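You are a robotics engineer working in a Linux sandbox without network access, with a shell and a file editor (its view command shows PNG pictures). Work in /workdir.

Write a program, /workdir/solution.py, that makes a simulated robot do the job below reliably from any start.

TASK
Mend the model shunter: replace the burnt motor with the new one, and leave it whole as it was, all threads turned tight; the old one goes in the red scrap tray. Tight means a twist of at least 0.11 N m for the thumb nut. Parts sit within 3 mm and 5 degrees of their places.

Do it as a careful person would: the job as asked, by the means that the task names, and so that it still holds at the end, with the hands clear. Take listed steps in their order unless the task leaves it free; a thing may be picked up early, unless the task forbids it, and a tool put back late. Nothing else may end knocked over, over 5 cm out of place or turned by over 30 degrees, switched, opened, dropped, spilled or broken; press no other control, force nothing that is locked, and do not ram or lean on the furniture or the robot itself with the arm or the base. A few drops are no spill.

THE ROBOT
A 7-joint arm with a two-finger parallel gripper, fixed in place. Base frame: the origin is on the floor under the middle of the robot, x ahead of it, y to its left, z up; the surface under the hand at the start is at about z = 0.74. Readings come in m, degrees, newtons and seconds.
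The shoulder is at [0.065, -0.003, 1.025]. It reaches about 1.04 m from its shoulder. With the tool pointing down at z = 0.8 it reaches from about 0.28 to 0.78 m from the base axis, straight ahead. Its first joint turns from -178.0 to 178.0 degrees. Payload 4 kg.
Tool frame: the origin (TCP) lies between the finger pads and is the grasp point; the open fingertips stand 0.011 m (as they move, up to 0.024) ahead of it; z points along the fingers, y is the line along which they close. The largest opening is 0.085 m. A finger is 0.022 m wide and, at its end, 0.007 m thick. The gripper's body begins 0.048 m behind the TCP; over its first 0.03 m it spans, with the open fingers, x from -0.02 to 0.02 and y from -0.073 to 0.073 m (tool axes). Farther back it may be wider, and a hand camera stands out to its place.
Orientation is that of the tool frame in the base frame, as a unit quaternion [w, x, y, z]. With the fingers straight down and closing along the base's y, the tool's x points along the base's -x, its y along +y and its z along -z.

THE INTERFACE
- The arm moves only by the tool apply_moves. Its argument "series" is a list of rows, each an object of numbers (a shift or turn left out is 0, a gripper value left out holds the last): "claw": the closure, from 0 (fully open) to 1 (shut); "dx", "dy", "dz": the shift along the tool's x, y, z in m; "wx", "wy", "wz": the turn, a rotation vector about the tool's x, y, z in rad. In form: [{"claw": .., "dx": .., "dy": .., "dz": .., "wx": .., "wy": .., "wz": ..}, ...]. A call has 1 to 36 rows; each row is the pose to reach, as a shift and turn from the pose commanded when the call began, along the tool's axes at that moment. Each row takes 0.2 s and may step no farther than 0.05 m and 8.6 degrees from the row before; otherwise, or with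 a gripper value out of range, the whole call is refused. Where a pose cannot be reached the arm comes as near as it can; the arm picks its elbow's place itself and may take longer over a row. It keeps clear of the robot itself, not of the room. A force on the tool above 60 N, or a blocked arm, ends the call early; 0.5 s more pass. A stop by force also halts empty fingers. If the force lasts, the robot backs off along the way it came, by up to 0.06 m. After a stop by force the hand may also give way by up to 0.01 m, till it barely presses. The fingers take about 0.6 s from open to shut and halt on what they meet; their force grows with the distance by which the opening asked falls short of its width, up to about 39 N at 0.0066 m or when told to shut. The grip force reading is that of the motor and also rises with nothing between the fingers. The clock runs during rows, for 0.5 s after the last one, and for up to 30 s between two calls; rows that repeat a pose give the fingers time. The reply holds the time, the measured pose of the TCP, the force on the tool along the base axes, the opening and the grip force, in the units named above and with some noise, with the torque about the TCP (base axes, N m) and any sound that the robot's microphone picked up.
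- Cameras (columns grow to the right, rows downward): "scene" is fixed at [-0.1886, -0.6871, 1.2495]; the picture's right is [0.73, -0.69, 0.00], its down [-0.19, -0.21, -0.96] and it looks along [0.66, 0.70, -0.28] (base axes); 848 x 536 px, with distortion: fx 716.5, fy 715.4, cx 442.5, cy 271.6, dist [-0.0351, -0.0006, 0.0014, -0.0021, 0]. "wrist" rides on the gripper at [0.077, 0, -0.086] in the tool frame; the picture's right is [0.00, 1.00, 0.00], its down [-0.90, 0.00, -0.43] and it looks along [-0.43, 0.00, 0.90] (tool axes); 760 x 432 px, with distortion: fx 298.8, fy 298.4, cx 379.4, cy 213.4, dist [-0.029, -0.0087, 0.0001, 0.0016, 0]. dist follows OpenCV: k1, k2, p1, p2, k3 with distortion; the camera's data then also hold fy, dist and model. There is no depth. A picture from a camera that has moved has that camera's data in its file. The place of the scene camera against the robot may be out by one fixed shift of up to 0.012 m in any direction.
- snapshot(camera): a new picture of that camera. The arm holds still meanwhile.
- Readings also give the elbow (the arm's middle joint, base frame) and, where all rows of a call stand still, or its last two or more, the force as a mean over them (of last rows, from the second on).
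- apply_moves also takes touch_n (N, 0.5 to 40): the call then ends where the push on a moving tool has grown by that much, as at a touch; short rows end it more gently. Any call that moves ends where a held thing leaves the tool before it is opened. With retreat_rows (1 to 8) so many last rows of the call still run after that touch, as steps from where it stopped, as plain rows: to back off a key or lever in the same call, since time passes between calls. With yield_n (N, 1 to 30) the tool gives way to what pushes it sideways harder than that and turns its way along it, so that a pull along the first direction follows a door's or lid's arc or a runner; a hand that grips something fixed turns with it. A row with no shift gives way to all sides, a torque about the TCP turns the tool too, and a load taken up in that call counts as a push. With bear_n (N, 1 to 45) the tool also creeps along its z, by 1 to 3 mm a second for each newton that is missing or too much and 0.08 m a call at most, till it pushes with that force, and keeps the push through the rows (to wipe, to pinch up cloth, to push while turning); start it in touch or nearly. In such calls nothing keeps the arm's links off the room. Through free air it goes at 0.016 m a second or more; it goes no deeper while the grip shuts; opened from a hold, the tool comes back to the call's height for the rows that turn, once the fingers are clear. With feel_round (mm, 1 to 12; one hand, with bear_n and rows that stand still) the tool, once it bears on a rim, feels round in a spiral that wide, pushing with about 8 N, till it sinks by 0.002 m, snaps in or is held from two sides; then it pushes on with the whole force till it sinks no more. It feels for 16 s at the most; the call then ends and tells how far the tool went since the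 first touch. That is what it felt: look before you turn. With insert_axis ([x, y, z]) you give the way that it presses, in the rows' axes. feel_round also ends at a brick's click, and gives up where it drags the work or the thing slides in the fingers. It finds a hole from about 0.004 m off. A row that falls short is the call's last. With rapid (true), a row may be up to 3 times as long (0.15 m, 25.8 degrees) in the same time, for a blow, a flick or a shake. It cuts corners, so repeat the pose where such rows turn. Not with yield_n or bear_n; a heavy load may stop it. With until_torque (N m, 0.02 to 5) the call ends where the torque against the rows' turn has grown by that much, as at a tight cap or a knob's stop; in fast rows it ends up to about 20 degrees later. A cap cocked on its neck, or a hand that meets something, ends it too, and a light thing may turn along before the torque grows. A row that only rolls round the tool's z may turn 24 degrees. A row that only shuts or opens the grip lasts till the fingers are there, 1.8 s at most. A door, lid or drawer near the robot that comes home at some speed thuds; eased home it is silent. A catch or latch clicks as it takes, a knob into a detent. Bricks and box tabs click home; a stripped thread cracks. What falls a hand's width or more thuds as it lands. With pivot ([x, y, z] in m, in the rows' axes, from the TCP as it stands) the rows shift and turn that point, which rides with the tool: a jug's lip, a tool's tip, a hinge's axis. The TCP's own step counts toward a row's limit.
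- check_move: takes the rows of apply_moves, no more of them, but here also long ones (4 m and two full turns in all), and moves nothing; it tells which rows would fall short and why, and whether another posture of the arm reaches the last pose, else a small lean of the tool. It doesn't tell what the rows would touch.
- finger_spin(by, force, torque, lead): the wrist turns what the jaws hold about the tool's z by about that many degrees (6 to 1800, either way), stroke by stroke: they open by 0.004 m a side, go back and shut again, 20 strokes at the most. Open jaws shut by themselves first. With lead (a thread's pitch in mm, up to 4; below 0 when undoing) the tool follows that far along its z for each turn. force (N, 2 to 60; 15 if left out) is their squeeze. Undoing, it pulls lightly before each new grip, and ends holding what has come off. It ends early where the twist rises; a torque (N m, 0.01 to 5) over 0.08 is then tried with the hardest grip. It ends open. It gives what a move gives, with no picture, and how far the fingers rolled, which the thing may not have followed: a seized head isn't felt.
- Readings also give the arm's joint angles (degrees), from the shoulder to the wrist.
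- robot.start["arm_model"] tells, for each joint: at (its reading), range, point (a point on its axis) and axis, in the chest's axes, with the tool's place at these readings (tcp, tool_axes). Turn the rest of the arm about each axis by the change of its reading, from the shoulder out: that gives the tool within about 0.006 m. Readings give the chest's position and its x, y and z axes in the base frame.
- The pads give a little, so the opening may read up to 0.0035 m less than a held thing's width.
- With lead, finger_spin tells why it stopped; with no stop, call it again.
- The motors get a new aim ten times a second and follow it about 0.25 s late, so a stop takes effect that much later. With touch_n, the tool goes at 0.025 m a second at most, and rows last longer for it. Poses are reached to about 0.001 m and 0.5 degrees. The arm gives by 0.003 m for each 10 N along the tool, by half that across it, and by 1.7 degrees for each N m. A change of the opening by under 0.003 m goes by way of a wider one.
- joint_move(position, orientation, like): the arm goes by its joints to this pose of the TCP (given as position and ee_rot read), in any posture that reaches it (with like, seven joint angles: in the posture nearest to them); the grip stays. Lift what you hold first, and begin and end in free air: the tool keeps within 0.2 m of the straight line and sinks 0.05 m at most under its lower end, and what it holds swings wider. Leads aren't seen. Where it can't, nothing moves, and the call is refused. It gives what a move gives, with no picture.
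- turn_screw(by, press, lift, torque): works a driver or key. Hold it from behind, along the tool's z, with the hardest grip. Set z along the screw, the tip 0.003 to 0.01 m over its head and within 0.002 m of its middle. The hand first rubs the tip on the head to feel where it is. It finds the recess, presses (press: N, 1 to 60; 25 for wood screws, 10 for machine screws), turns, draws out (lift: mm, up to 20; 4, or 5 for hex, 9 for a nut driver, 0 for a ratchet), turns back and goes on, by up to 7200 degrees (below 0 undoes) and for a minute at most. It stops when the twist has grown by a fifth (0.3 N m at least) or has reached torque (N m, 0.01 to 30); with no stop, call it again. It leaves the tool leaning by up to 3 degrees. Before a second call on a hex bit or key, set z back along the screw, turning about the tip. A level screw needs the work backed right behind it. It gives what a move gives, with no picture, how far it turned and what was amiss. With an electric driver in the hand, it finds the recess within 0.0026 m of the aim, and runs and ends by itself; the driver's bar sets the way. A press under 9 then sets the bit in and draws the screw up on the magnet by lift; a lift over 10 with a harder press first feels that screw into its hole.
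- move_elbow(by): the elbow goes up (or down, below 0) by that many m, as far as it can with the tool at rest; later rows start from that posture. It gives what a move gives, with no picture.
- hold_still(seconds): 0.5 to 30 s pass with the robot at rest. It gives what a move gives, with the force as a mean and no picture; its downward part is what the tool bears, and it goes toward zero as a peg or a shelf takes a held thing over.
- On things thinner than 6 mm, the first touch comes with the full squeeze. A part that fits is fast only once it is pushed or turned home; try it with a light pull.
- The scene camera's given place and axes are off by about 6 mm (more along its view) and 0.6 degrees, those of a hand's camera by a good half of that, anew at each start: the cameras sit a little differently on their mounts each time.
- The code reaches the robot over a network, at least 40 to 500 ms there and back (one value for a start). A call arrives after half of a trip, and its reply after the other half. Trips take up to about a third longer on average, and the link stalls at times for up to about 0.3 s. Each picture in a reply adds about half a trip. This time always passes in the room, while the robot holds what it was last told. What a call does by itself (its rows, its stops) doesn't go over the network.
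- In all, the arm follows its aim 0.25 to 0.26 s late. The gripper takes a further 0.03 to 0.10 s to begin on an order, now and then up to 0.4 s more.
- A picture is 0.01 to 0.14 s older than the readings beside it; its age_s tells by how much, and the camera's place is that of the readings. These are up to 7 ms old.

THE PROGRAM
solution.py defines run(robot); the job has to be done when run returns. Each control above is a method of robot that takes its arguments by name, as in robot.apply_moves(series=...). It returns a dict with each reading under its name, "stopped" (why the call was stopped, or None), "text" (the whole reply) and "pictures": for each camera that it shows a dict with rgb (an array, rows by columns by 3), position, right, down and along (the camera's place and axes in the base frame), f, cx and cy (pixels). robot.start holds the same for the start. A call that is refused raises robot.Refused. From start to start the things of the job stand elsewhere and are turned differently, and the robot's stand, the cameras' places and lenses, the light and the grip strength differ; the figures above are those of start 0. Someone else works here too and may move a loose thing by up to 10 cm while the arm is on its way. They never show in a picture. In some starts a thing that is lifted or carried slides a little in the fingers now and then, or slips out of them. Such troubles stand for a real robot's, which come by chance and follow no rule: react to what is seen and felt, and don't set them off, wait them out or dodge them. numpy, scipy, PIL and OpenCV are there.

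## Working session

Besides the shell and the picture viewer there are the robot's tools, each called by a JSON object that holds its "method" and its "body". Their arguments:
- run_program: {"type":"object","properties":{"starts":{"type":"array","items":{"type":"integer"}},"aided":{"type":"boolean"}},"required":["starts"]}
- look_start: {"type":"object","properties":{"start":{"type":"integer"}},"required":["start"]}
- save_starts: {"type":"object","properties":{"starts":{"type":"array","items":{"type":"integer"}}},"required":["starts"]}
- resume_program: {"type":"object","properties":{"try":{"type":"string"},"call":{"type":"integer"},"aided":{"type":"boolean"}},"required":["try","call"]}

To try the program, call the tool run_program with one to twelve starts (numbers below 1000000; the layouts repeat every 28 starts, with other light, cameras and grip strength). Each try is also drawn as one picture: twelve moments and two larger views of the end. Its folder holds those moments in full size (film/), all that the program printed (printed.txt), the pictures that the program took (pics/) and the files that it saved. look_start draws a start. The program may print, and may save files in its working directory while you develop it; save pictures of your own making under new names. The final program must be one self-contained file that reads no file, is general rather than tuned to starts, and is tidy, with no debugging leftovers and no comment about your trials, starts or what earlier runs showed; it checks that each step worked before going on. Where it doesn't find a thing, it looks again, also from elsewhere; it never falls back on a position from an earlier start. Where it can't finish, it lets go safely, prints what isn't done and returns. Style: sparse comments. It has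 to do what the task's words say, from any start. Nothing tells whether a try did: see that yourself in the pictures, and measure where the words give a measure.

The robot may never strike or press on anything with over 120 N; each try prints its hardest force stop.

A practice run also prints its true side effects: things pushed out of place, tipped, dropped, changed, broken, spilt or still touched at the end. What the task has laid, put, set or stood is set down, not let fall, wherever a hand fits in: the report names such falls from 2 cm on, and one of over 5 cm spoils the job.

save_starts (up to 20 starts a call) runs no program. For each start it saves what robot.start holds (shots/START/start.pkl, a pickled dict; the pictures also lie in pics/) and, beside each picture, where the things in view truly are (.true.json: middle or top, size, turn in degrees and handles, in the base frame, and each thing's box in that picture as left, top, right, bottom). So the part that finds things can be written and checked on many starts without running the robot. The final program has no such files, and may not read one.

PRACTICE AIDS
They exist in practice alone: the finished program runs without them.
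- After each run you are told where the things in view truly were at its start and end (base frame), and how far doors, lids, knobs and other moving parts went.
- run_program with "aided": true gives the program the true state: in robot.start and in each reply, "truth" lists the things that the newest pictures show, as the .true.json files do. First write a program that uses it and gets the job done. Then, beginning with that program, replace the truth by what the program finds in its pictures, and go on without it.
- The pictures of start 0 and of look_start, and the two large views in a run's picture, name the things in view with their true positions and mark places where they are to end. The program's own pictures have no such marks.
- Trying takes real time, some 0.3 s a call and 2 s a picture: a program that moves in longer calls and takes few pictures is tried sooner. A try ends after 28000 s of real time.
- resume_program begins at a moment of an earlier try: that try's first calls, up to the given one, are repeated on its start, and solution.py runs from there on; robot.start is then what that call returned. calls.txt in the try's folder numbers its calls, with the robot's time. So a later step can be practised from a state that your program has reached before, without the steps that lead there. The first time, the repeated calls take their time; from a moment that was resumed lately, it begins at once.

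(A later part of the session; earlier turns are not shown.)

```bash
    return pose([c[0],c[1],TABLE if thing is CHASSIS else t['foot_top_z'][0]],R),t['tilt']
def _d(thing,T):
    s=f"{thing.name} {np.round(T[:3,3]*1000,1).tolist()} h{heading(T):.1f} t{tilt(T):.1f}"; tr=_true(thing)
    if tr: s+=f" ERR {np.round((T-tr[0])[:3,3]*1000,1).tolist()} {wrap(heading(T)-heading(tr[0]),thing.period or 1e-9):.1f} truetilt {tr[1]}"
    return s
class _Rob:
    def __init__(s,r): s._r=r
    def __getattr__(s,k): return getattr(s._r,k)
    def snapshot(s,**k):
        g=s._r.snapshot(**k); _S['calls']+=1; _S['pic']=g; _S['truth']={t['name']:t for t in g.get('truth',[])}; return g
_look=Job.look
def _l(self):
    v=_look(self); _S['n']+=1; v.n=_S['n']; p=dict(_S['pic']['pictures']['wrist']); p['rgb']=cv2.imencode('.png',p['rgb'],[cv2.IMWRITE_PNG_COMPRESSION,1])[1]
    _pk.dump(dict(pic=p,tool=v.tool,mount=self.mount,width=self.arm.width,truth=_S['truth'],at={t.name:T for t,T in self.at.items()},held=self.held and self.held.name,grip=self.grip,who=_who()),open(f"v{v.n:03d}.pkl",'wb'))
    _p('LOOK',v.n,_who()); return v
Job.look=_l
_match=match
def match(thing,T,views,blinds=()):
    r=_match(thing,T,views,blinds); w=_who()
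    if 'search' not in w or r[0]+r[1]/2>0.6: _p('   match',w,[getattr(v,'n',0) for v in views],_d(thing,T),np.array(r))
    return r
def _wrap(name,after=None):
    f=getattr(Job,name)
    def _w(self,*a,**k):
        _p('>>',name,*[getattr(x,'name',x) for x in a if isinstance(x,(Thing,str))])
        try: r=f(self,*a,**k)
        except Trouble as e:
            if not getattr(e,'told',0): e.told=1; _b('TROUBLE in',name,e)
            raise
        if after: after(self,r,*a)
        return r
    setattr(Job,name,_w)
_wrap('inspect',lambda s,r,t:_p('SEEN',s.place(t),_d(t,s.at[t]),'|',_d(CHASSIS,s.at[CHASSIS]),'| off seat',(inverse(s.seat(t))@s.at[t])[:3,3]/MM))
_wrap('hunt',lambda s,r,t:(_b if CHASSIS in s.at and NEW_MOTOR in s.at else _p)('HUNTED',_d(t,r)))
_wrap('calibrate',lambda s,r:(_p if r else _b)('CAL',r,s.mount[:3,3]/MM,rotvec(s.mount[:3,:3]),_d(CHASSIS,s.at[CHASSIS])))
_wrap('check_hold',lambda s,r:_p('HOLD',s.grip[:3,3]/MM,rotvec(s.grip[:3,:3]@hand_down(0,0,0,90)[:3,:3]),_d(s.held,r.tool@s.grip)))
for _k in 'take install park scrap unscrew screw_down recover bring get_ready reach_for draw_out set_down'.split(): _wrap(_k)
_run=run
def run(robot):
    t=_tm.time()
    try: _run(_Rob(robot))
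    finally: print('\n'.join(x[:150] for x in _S['brief'][:14])); print('time',_S['t'],'real',round(_tm.time()-t),'looks',_S['n'])
E
cat > b.sh <<'E'
#!/bin/sh
cd /workdir/dev; cat p0_head.py q1_geom.py q2_models.py q3_view.py q4_arm.py q5_job.py "$@" > ../solution.py; python3 -m py_compile ../solution.py && rm -rf ../__pycache__
E
chmod +x b.sh; ./b.sh dbg.py; python3 t1.py | awk '{print}' | grep -c OK; python3 t1.py | grep BAD; python3 -c "
import pickle; d=pickle.load(open('../shots/0/start.pkl','rb')); print(list(d))"; grep -h "mean force" ../runs/00*/printed.txt | head -2 | cut -c1-300
```

```text
48
scrap tr 0 cab_S0  0.1+0.1s BAD - | rival [0.31, 0.29, 7.21, -18.83]
scrap tr 1 cab_S0  0.1+0.1s BAD - | rival [0.34, 0.29, 9.09, 10.97]
new moto 0 c2      0.2+0.0s BAD - | rival -
cab      0 cab_T1  1.7+0.1s BAD - | rival [0.25, 0.19, 241.5, 85.16]
cab      0 cab_S0  1.3+0.1s BAD [0.62 0.4  0.56 0.17] | rival [0.63, 0.64, 1.27, -179.58]
cab      0 cab_S1  2.0+0.1s BAD - | rival [0.16, 0.38, 196.29, 87.67]
cab      1 cab_S0  1.3+0.0s BAD [0.62 0.31 1.55 0.39] | rival [0.63, 0.52, 2.33, -179.52]
cab      1 cab_S1  1.4+0.1s BAD - | rival [0.25, 0.3, 193.27, 177.98]
bonnet   0 bare5   0.2+0.1s BAD - | rival [0.14, 0.74, 46.19, -120.71]
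bonnet   1 bare5   0.2+0.1s BAD - | rival [0.18, 0.72, 53.19, -122.46]
ballast  1 wei_S0  0.5+0.1s BAD [ 0.67  0.76  1.78 -0.42] | rival [0.61, 0.88, 164.31, -1.49]
ballast  1 bare0   0.6+0.1s BAD [ 0.57  0.72  1.66 -0.67] | rival [0.61, 0.8, 163.22, -1.27]
['stopped', 'text', 'time', 'position', 'ee_rot', 'force', 'ft_torque', 'grip_width', 'gripper_force', 'joint angles', 'elbow', 'chest position', 'chest axes', 'pictures', 'arm_model']
[grip] t=6.2 p=[0.6549, 0.2453, 0.8349] cmd=[0.655, 0.246, 0.835] F=[-0.8, 0.7, -1.1] T=[-0.01, 0.04, -0.01] w=0.0552 gf=28.9 j=[12.1, 59.3, -27.2, 53.9, 24.5, 71.5, 55.2] stop=None ['mean force: [0.16, 0.19, 0.14]']
[pull] t=7.5 p=[0.6549, 0.2453, 0.8349] cmd=[0.655, 0.246, 0.837] F=[0.8, 1.2, -4.8] T=[0.01, -0.06, 0.02] w=0.0552 gf=28.9 j=[12.0, 59.3, -27.2, 54.0, 24.5, 71.5, 55.2] stop=None ['mean force: [0.56, 0.25, -3.66]']
```

{"method": "run_program", "body": {"starts": [0,3,7,13,15,25], "aided": true}}

```text
start 0: the program ran to its end; ended at 728 s after 528 calls; force stops 0; side effects: none; picture: runs/012_start0/film.png
truly, at the start (base frame, m): new motor middle [0.631, -0.103, 0.756], turned 124.0 degrees; long bonnet middle [0.655, 0.101, 0.824], turned -90.0 degrees; shunter cab middle [0.655, 0.191, 0.829], turned -90.0 degrees; red scrap tray top [0.695, 0.392, 0.744], turned -76.0 degrees
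truly, at the end (base frame, m): new motor middle [0.631, -0.103, 0.756], turned 124.0 degrees; circuit board middle [0.656, 0.104, 0.818], turned -90.0 degrees; ballast weight middle [0.548, -0.098, 0.745], turned -91.0 degrees; long bonnet middle [0.441, 0.141, 0.772], turned -90.0 degrees; thumb nut middle [0.52, -0.001, 0.746], turned -115.0 degrees; shunter cab middle [0.441, 0.306, 0.777], turned -90.0 degrees; burnt motor middle [0.656, 0.103, 0.802], turned -90.0 degrees; red scrap tray top [0.695, 0.392, 0.744], turned -76.0 degrees; spares board middle [0.657, -0.174, 0.743], turned -111.0 degrees; shunter chassis middle [0.656, 0.13, 0.798], turned -90.0 degrees; service cradle middle [0.655, 0.13, 0.762], turned -90.0 degrees
Not done: the ballast weight did not get to the table (it does not stay there).
113 heard pop
119 TROUBLE in check_hold the cab slid in the fingers
162 HUNTED cab [439.3, 309.4, 740.0] h0.6 t0.0 ERR [-1.7, -1.0, 0.0] 0.6 truetilt 0
389 TROUBLE in check_hold the thumb nut slid in the fingers
728 TROUBLE in bring the ballast weight did not get to the table (it does not stay there)
time 727.6 real 550 looks 78

start 3: the program ran to its end; ended at 1244 s after 723 calls; force stops 0; side effects: none; picture: runs/012_start3/film.png
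truly, at the start (base frame, m): new motor middle [0.68, -0.102, 0.75], turned -10.0 degrees; long bonnet middle [0.705, 0.051, 0.824], turned -90.0 degrees; shunter cab middle [0.705, 0.141, 0.829], turned -90.0 degrees; red scrap tray top [0.79, 0.397, 0.744], turned -110.0 degrees
truly, at the end (base frame, m): new motor middle [0.568, 0.158, 0.75], turned -91.0 degrees; circuit board middle [0.5, 0.031, 0.746], turned -90.0 degrees; ballast weight middle [0.571, -0.021, 0.745], turned -90.0 degrees; long bonnet middle [0.48, 0.21, 0.772], turned -90.0 degrees; thumb nut middle [0.571, 0.069, 0.746], turned -81.0 degrees; shunter cab middle [0.493, 0.375, 0.777], turned -90.0 degrees; burnt motor middle [0.785, 0.392, 0.754], turned -151.0 degrees; shunter chassis middle [0.705, 0.08, 0.798], turned -90.0 degrees; service cradle middle [0.705, 0.08, 0.762], turned -90.0 degrees; scrap tray middle [0.79, 0.397, 0.752], turned -110.0 degrees; shunter leaflet middle [0.941, 0.037, 0.873], turned -93.0 degrees; spares board middle [0.737, -0.205, 0.743], turned -72.0 degrees
Not done: the new motor did not get to the seat (the new motor slid in the fingers).
193 heard pop
483 TROUBLE in check_hold the thumb nut slid in the fingers
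755 TROUBLE in check_hold the new motor slid in the fingers
817 TROUBLE in check_hold the new motor slid in the fingers
869 TROUBLE in check_hold the new motor slid in the fingers
921 TROUBLE in check_hold the new motor slid in the fingers
927 TROUBLE in check_hold the new motor slid in the fingers
973 TROUBLE in check_hold the new motor slid in the fingers
1024 TROUBLE in check_hold the new motor slid in the fingers
1066 TROUBLE in check_hold the new motor slid in the fingers
1072 TROUBLE in check_hold the new motor slid in the fingers
1119 TROUBLE in check_hold the new motor slid in the fingers
1171 TROUBLE in check_hold the new motor slid in the fingers
1177 TROUBLE in check_hold the new motor slid in the fingers
time 1244.0 real 802 looks 110

start 7: the program ran to its end; ended at 1210 s after 948 calls; force stops 0; side effects: none; picture: runs/012_start7/film.png
truly, at the start (base frame, m): new motor middle [0.693, -0.178, 0.756], turned -68.0 degrees; long bonnet middle [0.705, 0.051, 0.824], turned -90.0 degrees; shunter cab middle [0.705, 0.141, 0.829], turned -90.0 degrees; red scrap tray top [0.734, 0.313, 0.744], turned -101.0 degrees; shunter chassis middle [0.705, 0.08, 0.798], turned -90.0 degrees; service cradle middle [0.705, 0.08, 0.762], turned -90.0 degrees
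truly, at the end (base frame, m): new motor middle [0.706, 0.052, 0.802], turned -90.0 degrees; circuit board middle [0.705, 0.054, 0.818], turned -90.0 degrees; ballast weight middle [0.569, -0.099, 0.745], turned -90.0 degrees; long bonnet middle [0.48, 0.131, 0.772], turned -90.0 degrees; thumb nut middle [0.57, -0.01, 0.746], turned -85.0 degrees; shunter cab middle [0.48, 0.296, 0.777], turned -89.0 degrees; burnt motor middle [0.725, 0.312, 0.754], turned -155.0 degrees; spares board middle [0.749, -0.208, 0.743], turned -85.0 degrees; shunter chassis middle [0.705, 0.08, 0.798], turned -90.0 degrees; service cradle middle [0.705, 0.08, 0.762], turned -90.0 degrees; shunter leaflet middle [0.952, 0.027, 0.873], turned -87.0 degrees
Not done: the ballast weight did not get to the seat (it does not stay there).
128 heard pop
361 TROUBLE in check_hold the thumb nut slid in the fingers
634 TROUBLE in check_hold the new motor slid in the fingers
674 TROUBLE in check_hold the new motor slid in the fingers
678 TROUBLE in check_hold the new motor slid in the fingers
713 TROUBLE in check_hold the new motor slid in the fingers
752 TROUBLE in check_hold the new motor slid in the fingers
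791 TROUBLE in check_hold the new motor slid in the fingers
1210 TROUBLE in bring the ballast weight did not get to the seat (it does not stay there)
time 1209.9 real 861 looks 143

start 13: the program ran to its end; ended at 1328 s after 801 calls; force stops 0; side effects: none; picture: runs/012_start13/film.png
truly, at the start (base frame, m): new motor middle [0.746, -0.088, 0.756], turned 155.0 degrees; long bonnet middle [0.655, 0.151, 0.824], turned -90.0 degrees; shunter cab middle [0.655, 0.241, 0.829], turned -90.0 degrees; red scrap tray top [0.658, 0.477, 0.744], turned -112.0 degrees; shunter chassis middle [0.655, 0.18, 0.798], turned -90.0 degrees; spares board middle [0.687, -0.079, 0.743], turned -102.0 degrees; service cradle middle [0.655, 0.18, 0.762], turned -90.0 degrees
truly, at the end (base frame, m): new motor middle [0.531, 0.246, 0.75], turned -91.0 degrees; circuit board middle [0.45, 0.123, 0.746], turned -91.0 degrees; ballast weight middle [0.519, 0.073, 0.745], turned -91.0 degrees; long bonnet middle [0.44, 0.302, 0.772], turned -89.0 degrees; thumb nut middle [0.521, 0.16, 0.746], turned -114.0 degrees; shunter cab middle [0.442, 0.465, 0.777], turned -90.0 degrees; burnt motor middle [0.651, 0.472, 0.754], turned -142.0 degrees; red scrap tray top [0.658, 0.477, 0.744], turned -112.0 degrees; shunter chassis middle [0.655, 0.18, 0.798], turned -90.0 degrees; service cradle middle [0.655, 0.18, 0.762], turned -90.0 degrees; scrap tray middle [0.658, 0.477, 0.752], turned -112.0 degrees; shunter leaflet middle [0.89, 0.183, 0.873], turned -93.0 degrees; spares board middle [0.687, -0.079, 0.743], turned -102.0 degrees
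Not done: the new motor did not get to the seat (the new motor slid in the fingers).
185 heard pop
480 TROUBLE in check_hold the thumb nut slid in the fingers
866 TROUBLE in check_hold the new motor slid in the fingers
912 TROUBLE in check_hold the new motor slid in the fingers
1003 TROUBLE in check_hold the new motor slid in the fingers
1054 TROUBLE in check_hold the new motor slid in the fingers
1105 TROUBLE in check_hold the new motor slid in the fingers
1155 TROUBLE in check_hold the new motor slid in the fingers
1207 TROUBLE in check_hold the new motor slid in the fingers
1257 TROUBLE in check_hold the new motor slid in the fingers
1308 TROUBLE in check_hold the new motor slid in the fingers
1328 TROUBLE in bring the new motor did not get to the seat (the new motor slid in the fingers)
time 1328.2 real 849 looks 122

start 15: the program ran to its end; ended at 1225 s after 811 calls; force stops 0; side effects: none; picture: runs/012_start15/film.png
truly, at the start (base frame, m): new motor middle [0.75, -0.359, 0.75], turned -149.0 degrees; long bonnet middle [0.655, 0.001, 0.824], turned -90.0 degrees; shunter cab middle [0.655, 0.091, 0.829], turned -90.0 degrees; red scrap tray top [0.695, 0.309, 0.744], turned -56.0 degrees; shunter chassis middle [0.655, 0.03, 0.798], turned -90.0 degrees; service cradle middle [0.655, 0.03, 0.762], turned -90.0 degrees; spares board middle [0.673, -0.217, 0.743], turned -114.0 degrees
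truly, at the end (base frame, m): new motor middle [0.655, 0.002, 0.802], turned -90.0 degrees; circuit board middle [0.655, 0.004, 0.818], turned -90.0 degrees; ballast weight middle [0.655, 0.029, 0.823], turned -90.0 degrees; long bonnet middle [0.43, 0.14, 0.772], turned -89.0 degrees; thumb nut middle [0.655, 0.046, 0.834], turned -83.0 degrees; shunter cab middle [0.431, 0.305, 0.777], turned -90.0 degrees; burnt motor middle [0.688, 0.305, 0.754], turned -154.0 degrees; shunter chassis middle [0.655, 0.03, 0.798], turned -90.0 degrees; service cradle middle [0.655, 0.03, 0.762], turned -90.0 degrees; shunter leaflet middle [0.896, -0.002, 0.873], turned -93.0 degrees; spares board middle [0.673, -0.217, 0.743], turned -114.0 degrees; scrap tray middle [0.695, 0.309, 0.752], turned -56.0 degrees
Not done: the rows must be a list of 1 to 36 entries.
166 heard pop
415 TROUBLE in check_hold the thumb nut slid in the fingers
459 TROUBLE in check_hold the ballast weight slid in the fingers
626 TROUBLE in check_hold the new motor slid in the fingers
684 TROUBLE in check_hold the new motor slid in the fingers
729 TROUBLE in check_hold the new motor slid in the fingers
774 TROUBLE in check_hold the new motor slid in the fingers
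783 TROUBLE in set_down the new motor slipped out
822 TROUBLE in check_hold the new motor slid in the fingers
828 TROUBLE in check_hold the new motor slid in the fingers
866 TROUBLE in check_hold the new motor slid in the fingers
time 1224.7 real 862 looks 112

start 25: the program ran to its end; ended at 906 s after 685 calls; force stops 0; side effects: none; picture: runs/012_start25/film.png
truly, at the start (base frame, m): new motor middle [0.559, -0.111, 0.75], turned -6.0 degrees; long bonnet middle [0.655, 0.051, 0.824], turned -90.0 degrees; shunter cab middle [0.655, 0.141, 0.829], turned -90.0 degrees; red scrap tray top [0.743, 0.383, 0.744], turned -92.0 degrees; shunter chassis middle [0.655, 0.08, 0.798], turned -90.0 degrees; service cradle middle [0.655, 0.08, 0.762], turned -90.0 degrees; spares board middle [0.68, -0.209, 0.743], turned -108.0 degrees
truly, at the end (base frame, m): new motor middle [0.529, 0.088, 0.75], turned -90.0 degrees; circuit board middle [0.47, -0.15, 0.746], turned -91.0 degrees; ballast weight middle [0.451, -0.02, 0.745], turned -90.0 degrees; long bonnet middle [0.44, 0.139, 0.772], turned -91.0 degrees; thumb nut middle [0.52, -0.001, 0.746], turned -85.0 degrees; shunter cab middle [0.44, 0.305, 0.777], turned -90.0 degrees; burnt motor middle [0.738, 0.381, 0.754], turned -151.0 degrees; red scrap tray top [0.743, 0.383, 0.744], turned -92.0 degrees; shunter chassis middle [0.656, 0.08, 0.798], turned -90.0 degrees; service cradle middle [0.655, 0.08, 0.762], turned -90.0 degrees; spares board middle [0.68, -0.209, 0.743], turned -108.0 degrees; shunter leaflet middle [0.892, 0.042, 0.873], turned -95.0 degrees; scrap tray middle [0.743, 0.383, 0.752], turned -92.0 degrees
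Not done: the new motor did not get to the seat (the new motor slid in the fingers).
120 heard pop
355 TROUBLE in check_hold the thumb nut slid in the fingers
583 TROUBLE in check_hold the new motor slid in the fingers
622 TROUBLE in check_hold the new motor slid in the fingers
660 TROUBLE in check_hold the new motor slid in the fingers
664 TROUBLE in check_hold the new motor slid in the fingers
699 TROUBLE in check_hold the new motor slid in the fingers
737 TROUBLE in check_hold the new motor slid in the fingers
775 TROUBLE in check_hold the new motor slid in the fingers
780 TROUBLE in check_hold the new motor slid in the fingers
814 TROUBLE in check_hold the new motor slid in the fingers
852 TROUBLE in check_hold the new motor slid in the fingers
890 TROUBLE in check_hold the new motor slid in the fingers
906 TROUBLE in bring the new motor did not get to the seat (the new motor slid in the fingers)
time 906.2 real 652 looks 101
```

```bash
cd /workdir/runs; for s in 0 3 7 13 15 25; do grep -h "CAL" 012_start$s/log.txt | cut -c1-170; done; echo; grep -h "match check_hold" 012_start{3,15}/log.txt | sed 's/match check_hold<[a-z_<]*//' | cut -c1-170 | awk 'NR<=9 || (NR>20 && NR<40)'; echo; grep -h -A0 "match.*ballast\|SEEN.*ballast" 012_start0/log.txt | sed -n 4,16p | cut -c1-190
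```

```text
  54.0 #37 CAL True [ 76.6    0.89 -90.39] [-20.14 -20.18  88.07] chassis [655.0, 130.0, 740.0] h-0.2 t0.0 ERR [0.0, -0.0, 0.0] -0.2 truetilt 0
  89.9 #43 CAL True [ 77.15   0.92 -88.53] [-20.29 -20.5   88.16] chassis [704.9, 80.1, 740.0] h-0.0 t0.0 ERR [-0.1, 0.1, 0.0] -0.0 truetilt 0
  68.1 #43 CAL True [ 74.17   3.47 -74.95] [-20.44 -20.13  88.22] chassis [704.9, 80.1, 740.0] h0.2 t0.0 ERR [-0.1, 0.1, 0.0] 0.2 truetilt 0
  82.1 #43 CAL True [ 75.85   2.28 -88.93] [-19.98 -19.82  88.45] chassis [655.0, 180.2, 740.0] h-0.3 t0.0 ERR [-0.0, 0.2, 0.0] -0.3 truetilt 0
  77.5 #40 CAL True [ 80.57  -2.83 -88.74] [-20.05 -20.07  88.25] chassis [655.0, 30.1, 740.0] h0.2 t0.0 ERR [0.0, 0.1, 0.0] 0.2 truetilt 0
  59.9 #34 CAL True [ 76.51  -2.65 -87.8 ] [-19.89 -20.4   88.64] chassis [655.1, 79.9, 740.0] h-0.1 t0.0 ERR [0.1, -0.1, 0.0] -0.1 truetilt 0


--
 418.0 #271    match belief<reach_for<take [41] ballast weight [656.3, 129.8, 817.0] h-0.2 t0.0 ERR [0.3, -0.2, 0.0] -0.2 truetilt 0 [0.89 0.65]
--
 431.4 #280    match belief<check_hold<park [42] ballast weight [549.4, -99.8, 851.1] h0.1 t0.7 ERR [0.4, 0.2, 0.1] 0.1 truetilt 0 [0.79 0.72]
--
 447.0 #293    match belief<refine<inspect [43, 44] ballast weight [549.1, -98.3, 739.5] h0.1 t5.4 ERR [-1.9, -0.3, -0.5] 0.1 truetilt 0 [0.68 0.89]
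 447.0 #293 SEEN astray ballast weight [549.1, -98.3, 739.5] h0.1 t5.4 ERR [-1.9, -0.3, -0.5] 0.1 truetilt 0 | chassis [655.5, 129.9, 740.0] h-0.2 t0.0 ERR [-0.5, -0.1, 0.0] -0.2 truetilt 0 
--
 452.8 #298    match belief<reach_for<take [45] ballast weight [549.7, -98.2, 739.4] h-1.0 t5.4 ERR [-1.3, -0.2, -0.6] -1.0 truetilt 0 [0.69 0.94]
--
 464.0 #307    match belief<check_hold<park [46] ballast weight [550.6, -101.6, 848.0] h-0.8 t0.5 ERR [-0.4, -0.6, 1.0] -0.8 truetilt 5 [0.79 0.88]
--
 478.7 #320    match belief<refine<inspect [47, 48] ballast weight [548.9, -101.3, 739.7] h0.2 t5.2 ERR [0.9, -0.3, -0.3] 0.2 truetilt 0 [0.66 0.9 ]
```

```bash
cd /workdir/runs; grep -h "<check_hold" 012_start{3,15,7}/log.txt | grep match | sed 's/match belief<check_hold<[a-z_<]*//' | cut -c1-150 | awk 'NR<=9 || (NR>24 && NR<46) || NR>48' | head -48
```

```text
 199.1 #97     [24] cab [489.1, 381.2, 864.8] h-0.2 t0.5 ERR [0.1, -0.2, -1.2] -0.2 truetilt 0 [0.45 0.31]
 254.4 #130     [30] bonnet [481.0, 208.9, 850.5] h0.1 t0.7 ERR [0.0, 0.1, -0.5] 0.1 truetilt 0 [0.81 0.34]
 535.4 #288     [42] ballast weight [570.0, -22.5, 849.6] h0.4 t1.0 ERR [-0.0, -0.5, -0.4] 0.4 truetilt 0 [0.8 0.8]
 576.8 #315     [46] ballast weight [570.0, -19.1, 848.1] h-0.2 t0.2 ERR [1.0, -0.1, 1.1] -0.2 truetilt 6 [0.75 0.79]
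 629.4 #348     [52] circuit board [499.8, 31.9, 850.4] h-0.4 t1.1 ERR [0.8, 0.7, -0.6] -0.4 truetilt 1 [0.76 0.76]
 823.0 #457     [71] new motor [571.3, 150.0, 846.5] h-0.9 t0.2 ERR [0.4, 0.1, 0.5] 0.1 truetilt 4 [0.67 0.93]
 875.3 #490     [76] new motor [567.9, 147.0, 844.7] h-0.3 t1.4 ERR [-0.1, 0.1, 0.7] -0.3 truetilt 3 [0.71 0.93]
 979.1 #556     [86] new motor [569.9, 149.9, 847.8] h-0.3 t1.0 ERR [-0.1, 0.0, 2.8] -0.3 truetilt 7 [0.71 0.86]
1125.1 #649     [100] new motor [568.1, 149.8, 849.6] h-0.3 t1.6 ERR [0.3, -1.1, -2.4] 0.7 truetilt 1 [0.65 0.9 ]
 401.7 #276     [38] ballast weight [568.5, -98.9, 849.8] h0.1 t1.2 ERR [0.5, 0.1, -0.2] 0.1 truetilt 0 [0.84 0.77]
 433.7 #303     [42] ballast weight [570.1, -98.2, 850.5] h1.0 t0.4 ERR [0.1, -0.2, 0.5] -0.0 truetilt 5 [0.75 0.76]
 465.2 #330     [46] ballast weight [570.8, -98.8, 849.8] h0.4 t0.5 ERR [0.8, 0.2, 0.8] 0.4 truetilt 6 [0.76 0.77]
 507.5 #363     [52] circuit board [498.1, -50.3, 852.6] h0.0 t0.8 ERR [0.1, 0.5, -0.4] 0.0 truetilt 1 [0.73 0.75]
 601.2 #436     [66] new motor [569.3, 151.0, 849.8] h1.5 t0.6 ERR [0.2, -0.9, -0.2] 0.5 truetilt 5 [0.65 0.67]
 638.3 #466     [71] new motor [568.9, 150.3, 849.1] h-0.2 t1.3 ERR [-0.1, 0.4, 0.1] -0.2 truetilt 3 [0.71 0.87]
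 717.2 #532     [81] new motor [570.8, 150.2, 848.0] h-0.4 t1.0 ERR [-0.0, 0.3, 2.0] 0.6 truetilt 5 [0.64 0.87]
 756.6 #565     [86] new motor [568.5, 149.5, 849.7] h0.7 t0.2 ERR [0.5, 0.6, 1.7] 0.7 truetilt 5 [0.7  0.73]
 796.0 #598     [91] new motor [569.6, 150.6, 847.8] h-0.2 t1.4 ERR [-0.4, -0.3, 1.8] -0.2 truetilt 5 [0.7  0.83]
 830.6 #628     [95] new motor [705.2, 46.6, 849.4] h0.8 t1.1 ERR [0.2, 0.7, -0.6] 0.8 truetilt 0 [0.57 0.8 ]
 874.1 #664     [101] circuit board [704.2, 55.7, 850.6] h0.3 t1.0 ERR [0.2, -0.5, -0.4] 0.3 truetilt 0 [0.72 0.82]
 917.6 #700     [107] ballast weight [569.2, -99.4, 850.3] h-0.0 t0.2 ERR [0.2, -0.4, 1.3] -0.0 truetilt 5 [0.78 0.78]
 949.1 #727     [111] ballast weight [569.8, -99.4, 849.3] h0.5 t0.1 ERR [0.8, -0.4, 1.3] 0.5 truetilt 7 [0.72 0.77]
 982.1 #754     [115] ballast weight [570.9, -100.4, 849.1] h0.4 t0.3 ERR [0.9, -0.4, 1.1] 0.4 truetilt 6 [0.76 0.75]
1013.8 #781     [119] ballast weight [569.8, -100.0, 849.9] h-0.0 t0.5 ERR [0.8, 0.0, 0.9] -0.0 truetilt 6 [0.76 0.76]
1045.5 #808     [123] ballast weight [569.2, -101.6, 849.2] h0.1 t0.1 ERR [0.2, -0.6, 1.2] 0.1 truetilt 6 [0.73 0.78]
1076.1 #835     [127] ballast weight [569.2, -100.1, 849.9] h-0.0 t0.8 ERR [0.2, -0.1, 0.9] -0.0 truetilt 5 [0.77 0.76]
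1107.5 #862     [131] ballast weight [568.5, -98.5, 849.5] h0.6 t0.3 ERR [0.5, -0.5, 0.5] 0.6 truetilt 5 [0.77 0.78]
1138.8 #889     [135] ballast weight [570.8, -99.6, 849.4] h0.7 t0.2 ERR [0.8, -0.6, 1.4] 0.7 truetilt 6 [0.75 0.76]
1170.3 #916     [139] ballast weight [570.7, -100.1, 849.8] h0.9 t0.4 ERR [0.7, -0.1, 0.8] -0.1 truetilt 5 [0.75 0.69]
1201.0 #943     [143] ballast weight [570.1, -99.0, 850.1] h0.7 t0.5 ERR [0.1, 0.0, 0.1] 0.7 truetilt 5 [0.75 0.75]
```

```bash
cd /workdir/runs; awk '/>> install/{c++} c>=1' 012_start15/log.txt | grep -v "match\|LOOK" | tail -132 | cut -c1-175 | grep -v "^.*go<travel" | head -105
```

```text
1029.2 #687 rest<look<look_twice [621.0, 28.8, 902.6] h90.6 t0.1 F [-0.11, 0.26, 0.25] T [0.01, -0.03, 0.01] w85.1 g0.1 j3=-8 j7=83 
1029.2 #688 SEEN seat ballast weight [655.7, 29.0, 817.0] h0.2 t0.0 ERR [-0.3, -0.0, -0.0] 0.2 truetilt 0 | chassis [655.0, 30.0, 740.0] h0.2 t0.0 ERR [0.0, 0.0, -0.0] 0.2 tru
1029.2 #688 >> bring thumb nut seat
1029.2 #688 >> inspect thumb nut
1033.5 #690 rest<look<look_twice [556.4, 0.0, 877.4] h90.2 t0.1 F [0.05, 0.13, 0.1] T [0.0, -0.01, 0.02] w85.1 g0.0 j3=-9 j7=85 
1036.8 #693 rest<look<look_twice [487.1, 0.8, 876.1] h90.2 t0.4 F [-0.11, -0.18, 0.18] T [-0.02, 0.04, 0.04] w85.1 g0.1 j3=-10 j7=84 
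1036.8 #694 SEEN table thumb nut [520.8, 0.6, 740.0] h0.3 t0.0 ERR [-0.2, -0.4, 0.0] 0.0 truetilt 0 | chassis [655.0, 30.0, 740.0] h0.2 t0.0 ERR [0.0, 0.0, -0.0] 0.2 truetilt 
1036.8 #694 >> take thumb nut
1036.8 #694 >> reach_for thumb nut
1040.5 #696 go<reach_for<take [519.5, 1.0, 784.2] h90.3 t0.1 F [0.2, 0.3, 0.5] T [0.0, -0.03, -0.02] w43.7 g0.1 j3=-7 j7=84 
1042.2 #697 feel<reach_for<take [521.0, -0.2, 766.4] h90.3 t0.1 F [-0.3, -0.4, 1.0] T [0.01, -0.01, 0.03] w43.7 g0.1 j3=-7 j7=83 
1043.4 #698 rest<look<reach_for [521.3, -0.2, 766.8] h90.3 t0.2 F [0.44, -0.01, 0.01] T [0.04, -0.03, -0.02] w43.7 g0.0 j3=-7 j7=83 
1044.8 #700 go<settle<reach_for [521.0, 1.4, 765.8] h90.3 t0.1 F [-0.3, -0.4, 0.6] T [-0.01, -0.03, 0.01] w43.7 g0.1 j3=-7 j7=83 
1045.7 #701 go<settle<reach_for [521.7, 0.5, 766.7] h90.3 t0.2 F [-1.1, 0.0, -1.0] T [-0.02, 0.0, 0.03] w43.7 g0.1 j3=-7 j7=83 
1046.5 #702 go<settle<reach_for [521.0, 0.9, 765.0] h90.3 t0.5 F [1.1, 0.0, 0.0] T [-0.01, 0.02, -0.01] w43.7 g0.1 j3=-6 j7=83 
1047.5 #703 go<settle<reach_for [521.9, 0.2, 766.1] h90.3 t0.1 F [-0.4, 0.2, -0.4] T [0.01, -0.01, 0.02] w43.7 g0.1 j3=-7 j7=83 
1048.7 #704 grip<close_on<take [521.9, 0.2, 766.1] h90.3 t0.1 F [0.22, -0.04, 0.15] T [-0.02, 0.03, -0.03] w25.3 g39.7 j3=-7 j7=83 
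1048.7 #704 >> draw_out
1050.6 #705 feel<draw_out<take [521.7, 0.4, 778.3] h90.3 t0.1 F [0.2, -0.4, -0.8] T [0.02, 0.04, 0.01] w25.3 g39.7 j3=-7 j7=83 
1050.6 #705 >> install
1054.2 #706 >> check_hold
1055.3 #707 rest<look<check_hold [655.1, 44.8, 875.6] h90.3 t0.1 F [0.01, -0.25, -0.79] T [0.05, -0.02, -0.02] w25.3 g40.2 j3=-8 j7=82 
1055.3 #708 HOLD [ 0.29 -0.12 26.1 ] [ 0.   -0.08  0.  ] thumb nut [654.9, 45.1, 849.5] h0.3 t0.1 ERR [-0.1, 0.1, 0.5] 0.0 truetilt 0
1057.0 #709 feel<install<bring [655.4, 46.4, 867.6] h89.8 t0.2 F [0.1, 0.1, 0.1] T [0.01, 0.03, -0.02] w25.3 g40.1 j3=-7 j7=82 
1057.9 #710 go<settle<install [654.0, 45.4, 867.7] h90.3 t0.1 F [0.1, 0.2, -2.0] T [-0.02, -0.01, 0.0] w25.3 g40.4 j3=-8 j7=82 
1058.8 #711 go<settle<install [655.4, 46.4, 868.7] h90.3 t0.1 F [-0.5, -0.2, 0.5] T [0.0, 0.01, 0.02] w25.3 g40.0 j3=-8 j7=82 
1059.7 #712 go<settle<install [656.3, 45.5, 868.5] h90.3 t0.1 F [0.5, 0.7, -1.2] T [-0.01, 0.04, 0.01] w25.3 g39.9 j3=-8 j7=82 
1060.7 #713 go<settle<install [653.7, 45.9, 868.0] h90.0 t0.3 F [1.0, -0.5, -0.3] T [-0.02, -0.01, 0.03] w25.3 g40.2 j3=-7 j7=82 
1063.1 #714 feel<install<bring [655.3, 45.4, 860.4] h89.8 t0.3 F [0.8, 0.0, 1.0] T [0.0, 0.05, 0.0] w25.3 g40.3 j3=-7 j7=82 stopped in row 8: the force on the tool changed by 
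1063.1 #714 >> screw_down
1064.5 #715 grip<close_on<screw_down [655.3, 45.4, 860.4] h89.8 t0.2 F [0.31, 0.18, 0.13] T [-0.02, 0.04, -0.05] w25.3 g10.4 j3=-7 j7=82 
1068.3 #716 roll<screw_down<install [655.0, 46.2, 859.9] h-90.2 t0.5 F [1.8, 2.0, 0.6] T [-0.01, -0.04, -0.01] w25.3 g9.3 j3=36 j7=-76 
1069.4 #717 grip<regrip_nut<screw_down [654.4, 45.3, 859.4] h-90.2 t0.5 F [0.68, 0.39, -0.03] T [0.02, -0.01, -0.02] w37.7 g0.0 j3=36 j7=-76 
1073.2 #718 roll<regrip_nut<screw_down [654.6, 45.3, 858.6] h90.0 t0.5 F [-0.1, -1.1, 0.0] T [0.0, 0.05, 0.01] w37.7 g0.0 j3=-8 j7=81 
1074.1 #719 go<settle<regrip_nut [655.3, 46.2, 860.0] h89.8 t0.2 F [1.7, 0.8, 0.7] T [0.01, -0.01, 0.01] w37.7 g0.0 j3=-8 j7=81 
1075.2 #720 go<settle<regrip_nut [655.0, 44.5, 859.6] h89.8 t0.0 F [-0.2, 0.8, 0.2] T [0.03, 0.0, 0.0] w37.7 g0.0 j3=-8 j7=81 
1076.1 #721 go<settle<regrip_nut [654.9, 46.2, 859.2] h90.4 t0.0 F [1.1, -0.2, -0.6] T [0.02, -0.03, 0.01] w37.7 g0.0 j3=-9 j7=82 
1077.0 #722 go<settle<regrip_nut [655.8, 45.5, 859.3] h89.9 t0.1 F [0.1, -0.6, -0.2] T [0.03, 0.02, -0.01] w37.7 g0.1 j3=-8 j7=81 
1078.1 #723 grip<close_on<regrip_nut [655.3, 45.5, 859.3] h89.9 t0.1 F [-1.24, 0.12, 0.28] T [0.0, 0.0, -0.03] w25.1 g7.9 j3=-8 j7=81 
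1081.8 #724 roll<screw_down<install [655.2, 45.8, 858.6] h-90.2 t0.3 F [0.6, 1.4, 1.4] T [0.05, 0.02, -0.02] w25.1 g8.4 j3=34 j7=-76 
1083.0 #725 grip<regrip_nut<screw_down [655.5, 45.1, 857.9] h-90.1 t0.3 F [0.47, 0.2, 0.57] T [0.01, 0.01, -0.01] w37.5 g0.0 j3=34 j7=-76 
1086.7 #726 roll<regrip_nut<screw_down [655.3, 45.8, 858.4] h90.2 t0.0 F [-0.9, 0.2, 0.8] T [0.03, -0.01, 0.0] w38.2 g0.1 j3=-9 j7=81 
1087.5 #727 go<settle<regrip_nut [655.4, 45.7, 858.5] h89.8 t0.0 F [0.0, -0.3, 0.7] T [0.0, -0.01, -0.03] w37.5 g0.1 j3=-9 j7=81 
1088.5 #728 go<settle<regrip_nut [655.5, 45.7, 859.6] h89.8 t0.0 F [0.2, -0.2, -0.4] T [-0.02, 0.0, -0.01] w37.8 g0.2 j3=-9 j7=81 
1089.4 #729 go<settle<regrip_nut [654.6, 44.9, 859.2] h90.4 t0.0 F [-0.4, 0.5, -0.3] T [-0.01, 0.0, -0.01] w37.8 g0.1 j3=-9 j7=81 
1090.3 #730 go<settle<regrip_nut [655.3, 45.8, 858.3] h90.4 t0.0 F [0.0, 0.0, -0.1] T [0.04, -0.01, 0.0] w37.8 g0.1 j3=-9 j7=81 
1091.4 #731 grip<close_on<regrip_nut [655.4, 45.7, 858.4] h90.4 t0.0 F [0.3, -0.12, -0.05] T [-0.02, 0.01, 0.02] w25.2 g7.4 j3=-9 j7=81 
1095.1 #732 roll<screw_down<install [655.4, 45.7, 857.9] h-89.8 t0.2 F [0.6, 0.7, 0.3] T [0.03, 0.03, -0.02] w25.2 g7.8 j3=35 j7=-75 
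1096.2 #733 grip<regrip_nut<screw_down [655.4, 45.8, 857.9] h-89.8 t0.2 F [0.16, -0.05, -0.1] T [0.0, 0.01, -0.02] w38.1 g0.0 j3=35 j7=-75 
1099.9 #734 roll<regrip_nut<screw_down [655.4, 46.6, 857.9] h90.4 t0.1 F [-0.3, 0.7, 0.0] T [0.02, -0.05, 0.02] w37.6 g0.0 j3=-8 j7=82 
1100.8 #735 go<settle<regrip_nut [655.6, 45.1, 858.2] h90.2 t0.2 F [0.2, -0.5, 0.2] T [0.0, 0.01, -0.01] w38.0 g0.2 j3=-8 j7=82 
1101.8 #736 go<settle<regrip_nut [654.5, 45.8, 858.3] h90.5 t0.3 F [-0.9, -0.3, -0.4] T [-0.04, -0.05, -0.01] w37.3 g0.0 j3=-8 j7=82 
1102.6 #737 go<settle<regrip_nut [655.8, 44.9, 858.9] h90.4 t0.3 F [-0.6, -0.2, -0.7] T [0.0, 0.04, -0.01] w38.1 g0.0 j3=-8 j7=82 
1103.5 #738 go<settle<regrip_nut [654.7, 45.6, 858.2] h90.5 t0.2 F [0.2, -0.9, -0.2] T [0.02, 0.01, 0.0] w38.1 g0.1 j3=-8 j7=82 
1104.6 #739 grip<close_on<regrip_nut [655.1, 46.0, 858.5] h90.5 t0.3 F [0.37, 0.9, -0.19] T [0.02, 0.01, 0.04] w25.5 g7.2 j3=-8 j7=82 
1108.3 #740 roll<screw_down<install [655.1, 45.8, 858.1] h-89.7 t0.4 F [0.8, -1.4, -0.2] T [-0.02, 0.03, -0.03] w25.5 g7.6 j3=35 j7=-76 
1109.4 #741 grip<regrip_nut<screw_down [654.9, 46.1, 858.0] h-89.6 t0.4 F [0.16, -0.33, 0.1] T [-0.03, -0.02, -0.01] w38.1 g0.0 j3=35 j7=-76 
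1113.1 #742 roll<regrip_nut<screw_down [655.4, 45.1, 858.2] h90.4 t0.6 F [-0.5, -0.7, -0.4] T [-0.03, -0.03, 0.0] w37.8 g0.0 j3=-8 j7=82 
1114.0 #743 go<settle<regrip_nut [654.5, 46.4, 857.8] h90.2 t0.1 F [-0.3, -0.2, 0.1] T [0.01, 0.0, 0.03] w38.2 g0.1 j3=-8 j7=82 
1114.9 #744 go<settle<regrip_nut [656.2, 44.8, 858.4] h90.6 t0.1 F [0.0, 0.4, 0.4] T [0.0, -0.03, -0.01] w37.7 g0.2 j3=-8 j7=82 
1115.8 #745 go<settle<regrip_nut [655.5, 45.7, 858.0] h90.6 t0.1 F [-0.5, -0.6, -0.5] T [0.02, -0.03, -0.01] w38.0 g0.0 j3=-8 j7=82 
1116.7 #746 go<settle<regrip_nut [654.4, 45.7, 857.7] h90.2 t0.4 F [-0.8, 0.1, -0.1] T [0.0, 0.04, -0.03] w37.8 g0.0 j3=-7 j7=82 
1117.8 #747 grip<close_on<regrip_nut [655.1, 45.5, 858.1] h90.2 t0.5 F [1.14, 0.32, -0.08] T [0.01, -0.02, 0.03] w25.4 g7.7 j3=-7 j7=82 
1121.5 #748 roll<screw_down<install [654.9, 46.2, 857.7] h-89.8 t0.3 F [2.4, 1.8, 0.2] T [0.03, 0.09, 0.06] w25.4 g7.7 j3=36 j7=-76 
1122.5 #749 grip<regrip_nut<screw_down [654.0, 45.5, 857.8] h-90.0 t0.3 F [0.99, 0.26, -0.25] T [-0.01, -0.02, -0.01] w38.2 g0.0 j3=36 j7=-76 
1126.2 #750 roll<regrip_nut<screw_down [653.8, 47.2, 857.4] h90.3 t0.3 F [0.1, -0.2, -0.4] T [0.02, 0.0, 0.01] w37.6 g0.1 j3=-8 j7=81 
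1127.2 #751 go<settle<regrip_nut [655.3, 45.3, 857.4] h90.2 t0.3 F [-0.6, -0.2, 0.0] T [-0.02, -0.02, 0.03] w37.8 g0.0 j3=-8 j7=82 
1128.1 #752 go<settle<regrip_nut [655.8, 45.2, 857.5] h90.3 t0.4 F [0.8, -0.6, 0.5] T [0.06, 0.0, 0.01] w37.8 g0.0 j3=-8 j7=81 
1129.0 #753 go<settle<regrip_nut [655.0, 46.2, 857.2] h90.3 t0.4 F [0.4, 0.0, 0.9] T [0.0, -0.02, -0.04] w37.8 g0.1 j3=-8 j7=81 
1129.9 #754 go<settle<regrip_nut [655.3, 45.6, 858.3] h90.3 t0.3 F [0.4, 0.2, 0.3] T [0.0, -0.03, -0.03] w37.8 g0.0 j3=-8 j7=82 
1131.2 #755 grip<close_on<regrip_nut [655.2, 45.6, 858.0] h90.3 t0.3 F [-0.16, 0.07, -0.43] T [-0.04, 0.03, 0.01] w25.0 g7.8 j3=-8 j7=82 
1134.9 #756 roll<screw_down<install [655.1, 45.9, 857.5] h-90.0 t0.5 F [2.6, 1.5, -0.9] T [0.05, -0.08, -0.01] w25.0 g8.3 j3=36 j7=-75 
1136.0 #757 grip<regrip_nut<screw_down [654.5, 45.2, 857.5] h-89.8 t0.4 F [0.39, 0.87, 0.01] T [-0.01, 0.01, 0.03] w38.1 g0.1 j3=35 j7=-75 
1139.7 #758 roll<regrip_nut<screw_down [655.2, 45.6, 857.1] h90.6 t0.5 F [-1.5, -0.2, -0.4] T [-0.02, 0.0, 0.01] w37.7 g0.1 j3=-8 j7=82 
1140.6 #759 go<settle<regrip_nut [655.5, 45.2, 857.0] h90.3 t0.3 F [-0.1, -0.5, -0.2] T [0.04, 0.02, -0.01] w37.7 g0.1 j3=-8 j7=82 
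1141.4 #760 go<settle<regrip_nut [655.0, 45.2, 857.7] h90.4 t0.4 F [0.6, -0.5, 0.7] T [0.0, 0.0, -0.01] w38.0 g0.1 j3=-8 j7=82 
1142.3 #761 go<settle<regrip_nut [655.3, 45.2, 857.1] h91.0 t0.2 F [0.8, 0.4, 0.2] T [0.01, 0.02, -0.03] w37.4 g0.0 j3=-8 j7=82 
1143.4 #762 go<settle<regrip_nut [655.2, 45.7, 856.9] h90.4 t0.3 F [-0.6, 0.8, 0.7] T [-0.03, 0.02, -0.02] w37.4 g0.1 j3=-8 j7=82 
1144.5 #763 grip<close_on<regrip_nut [655.3, 46.1, 856.3] h90.5 t0.3 F [-0.07, 0.23, 0.1] T [0.01, 0.03, 0.0] w25.2 g7.7 j3=-8 j7=82 
1148.2 #764 roll<screw_down<install [654.9, 45.7, 855.8] h-89.8 t0.5 F [1.7, -2.6, 2.1] T [-0.03, 0.01, 0.01] w25.2 g7.3 j3=35 j7=-75 
1149.3 #765 grip<regrip_nut<screw_down [654.1, 46.2, 855.3] h-89.4 t0.3 F [0.55, -0.37, 0.1] T [0.0, 0.01, 0.02] w38.1 g0.0 j3=35 j7=-75 
1153.0 #766 roll<regrip_nut<screw_down [654.7, 45.6, 855.1] h90.6 t0.2 F [0.5, -0.1, 0.7] T [0.0, 0.01, 0.01] w38.1 g0.1 j3=-7 j7=82 
1153.8 #767 go<settle<regrip_nut [654.6, 45.3, 856.4] h90.5 t0.1 F [0.7, 0.2, 0.4] T [-0.02, 0.04, -0.01] w38.1 g0.1 j3=-7 j7=82 
1154.7 #768 go<settle<regrip_nut [656.5, 45.4, 857.4] h90.5 t0.2 F [0.3, 1.2, 1.0] T [0.04, 0.01, -0.01] w38.1 g0.0 j3=-7 j7=82 
1155.6 #769 go<settle<regrip_nut [654.8, 45.7, 855.6] h91.0 t0.5 F [-0.1, 0.1, -0.6] T [0.02, 0.06, 0.0] w38.1 g0.0 j3=-7 j7=83 
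1156.5 #770 go<settle<regrip_nut [655.1, 46.5, 857.3] h90.4 t0.1 F [0.0, 0.4, -0.1] T [0.01, -0.02, 0.0] w38.1 g0.1 j3=-7 j7=82 
1157.6 #771 grip<close_on<regrip_nut [654.9, 46.5, 857.3] h90.4 t0.1 F [-0.46, -0.03, 0.03] T [-0.02, 0.01, 0.04] w25.2 g7.4 j3=-7 j7=82 
1161.2 #772 roll<screw_down<install [655.1, 45.7, 856.8] h-89.8 t0.4 F [-0.2, -2.6, 0.1] T [-0.03, 0.01, -0.05] w25.2 g7.8 j3=36 j7=-75 
1162.6 #773 grip<regrip_nut<screw_down [655.0, 47.1, 856.9] h-89.5 t0.4 F [0.01, -1.3, -0.29] T [-0.03, -0.01, -0.01] w38.2 g0.0 j3=36 j7=-75 
1166.2 #774 roll<regrip_nut<screw_down [654.5, 46.3, 856.8] h90.6 t0.0 F [-0.2, -0.5, 0.3] T [0.02, -0.01, 0.01] w37.7 g0.0 j3=-8 j7=82 
1167.1 #775 go<settle<regrip_nut [655.9, 45.1, 856.5] h90.4 t0.1 F [-0.2, -0.2, -0.9] T [0.0, 0.01, 0.02] w38.4 g0.1 j3=-8 j7=82 
1168.0 #776 go<settle<regrip_nut [654.9, 46.1, 856.0] h91.0 t0.2 F [0.4, 0.1, -1.0] T [0.0, 0.0, 0.01] w38.4 g0.0 j3=-8 j7=82 
1168.9 #777 go<settle<regrip_nut [655.7, 45.4, 856.5] h90.3 t0.2 F [0.3, 0.1, -0.5] T [0.01, 0.01, 0.0] w37.7 g0.1 j3=-8 j7=82 
1169.8 #778 go<settle<regrip_nut [655.6, 45.3, 855.1] h91.0 t0.2 F [-0.2, -0.1, 0.4] T [-0.01, 0.0, 0.0] w37.7 g0.1 j3=-8 j7=82 
1170.9 #779 grip<close_on<regrip_nut [655.2, 45.3, 855.0] h91.0 t0.2 F [-0.24, -0.2, -0.09] T [-0.03, 0.0, 0.01] w25.1 g7.8 j3=-8 j7=82 
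1174.8 #780 roll<screw_down<install [655.3, 46.6, 854.8] h-89.2 t0.0 F [2.2, 1.3, 0.0] T [0.0, 0.01, 0.03] w25.1 g8.1 j3=35 j7=-75 
1175.9 #781 grip<regrip_nut<screw_down [654.6, 45.8, 854.9] h-89.4 t0.0 F [0.44, 0.3, -0.07] T [0.0, -0.02, 0.0] w38.0 g0.1 j3=35 j7=-75 
1179.6 #782 roll<regrip_nut<screw_down [654.9, 45.3, 854.1] h91.1 t0.2 F [-0.2, -0.3, 0.8] T [-0.04, -0.01, 0.04] w38.0 g0.0 j3=-7 j7=83 
1180.5 #783 go<settle<regrip_nut [655.7, 46.2, 855.8] h91.0 t0.2 F [0.2, -0.3, 0.5] T [-0.01, -0.03, 0.04] w38.0 g0.1 j3=-7 j7=83 
1181.4 #784 go<settle<regrip_nut [654.2, 45.1, 855.1] h91.0 t0.2 F [-0.2, 1.0, -0.1] T [0.02, 0.0, 0.02] w37.7 g0.1 j3=-7 j7=83 
1182.3 #785 go<settle<regrip_nut [656.0, 45.7, 855.7] h91.1 t0.3 F [-0.5, -0.3, -0.6] T [0.01, -0.01, 0.0] w37.7 g0.2 j3=-8 j7=83 
1183.2 #786 go<settle<regrip_nut [654.9, 46.0, 854.5] h91.0 t0.3 F [0.0, -0.7, -0.4] T [0.02, 0.0, -0.03] w38.0 g0.1 j3=-8 j7=83 
1184.3 #787 grip<close_on<regrip_nut [654.9, 45.5, 854.6] h91.1 t0.3 F [0.8, 0.16, -0.16] T [0.05, -0.03, 0.01] w25.3 g7.8 j3=-8 j7=83 
1188.0 #788 roll<screw_down<install [655.1, 46.2, 854.8] h-89.2 t0.3 F [0.4, 1.4, 0.0] T [0.05, -0.03, -0.01] w25.3 g7.9 j3=35 j7=-75 
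1189.1 #789 grip<regrip_nut<screw_down [655.5, 46.3, 855.7] h-89.0 t0.3 F [-0.26, 0.18, -0.63] T [0.0, 0.01, 0.0] w38.1 g0.1 j3=35 j7=-74 
```

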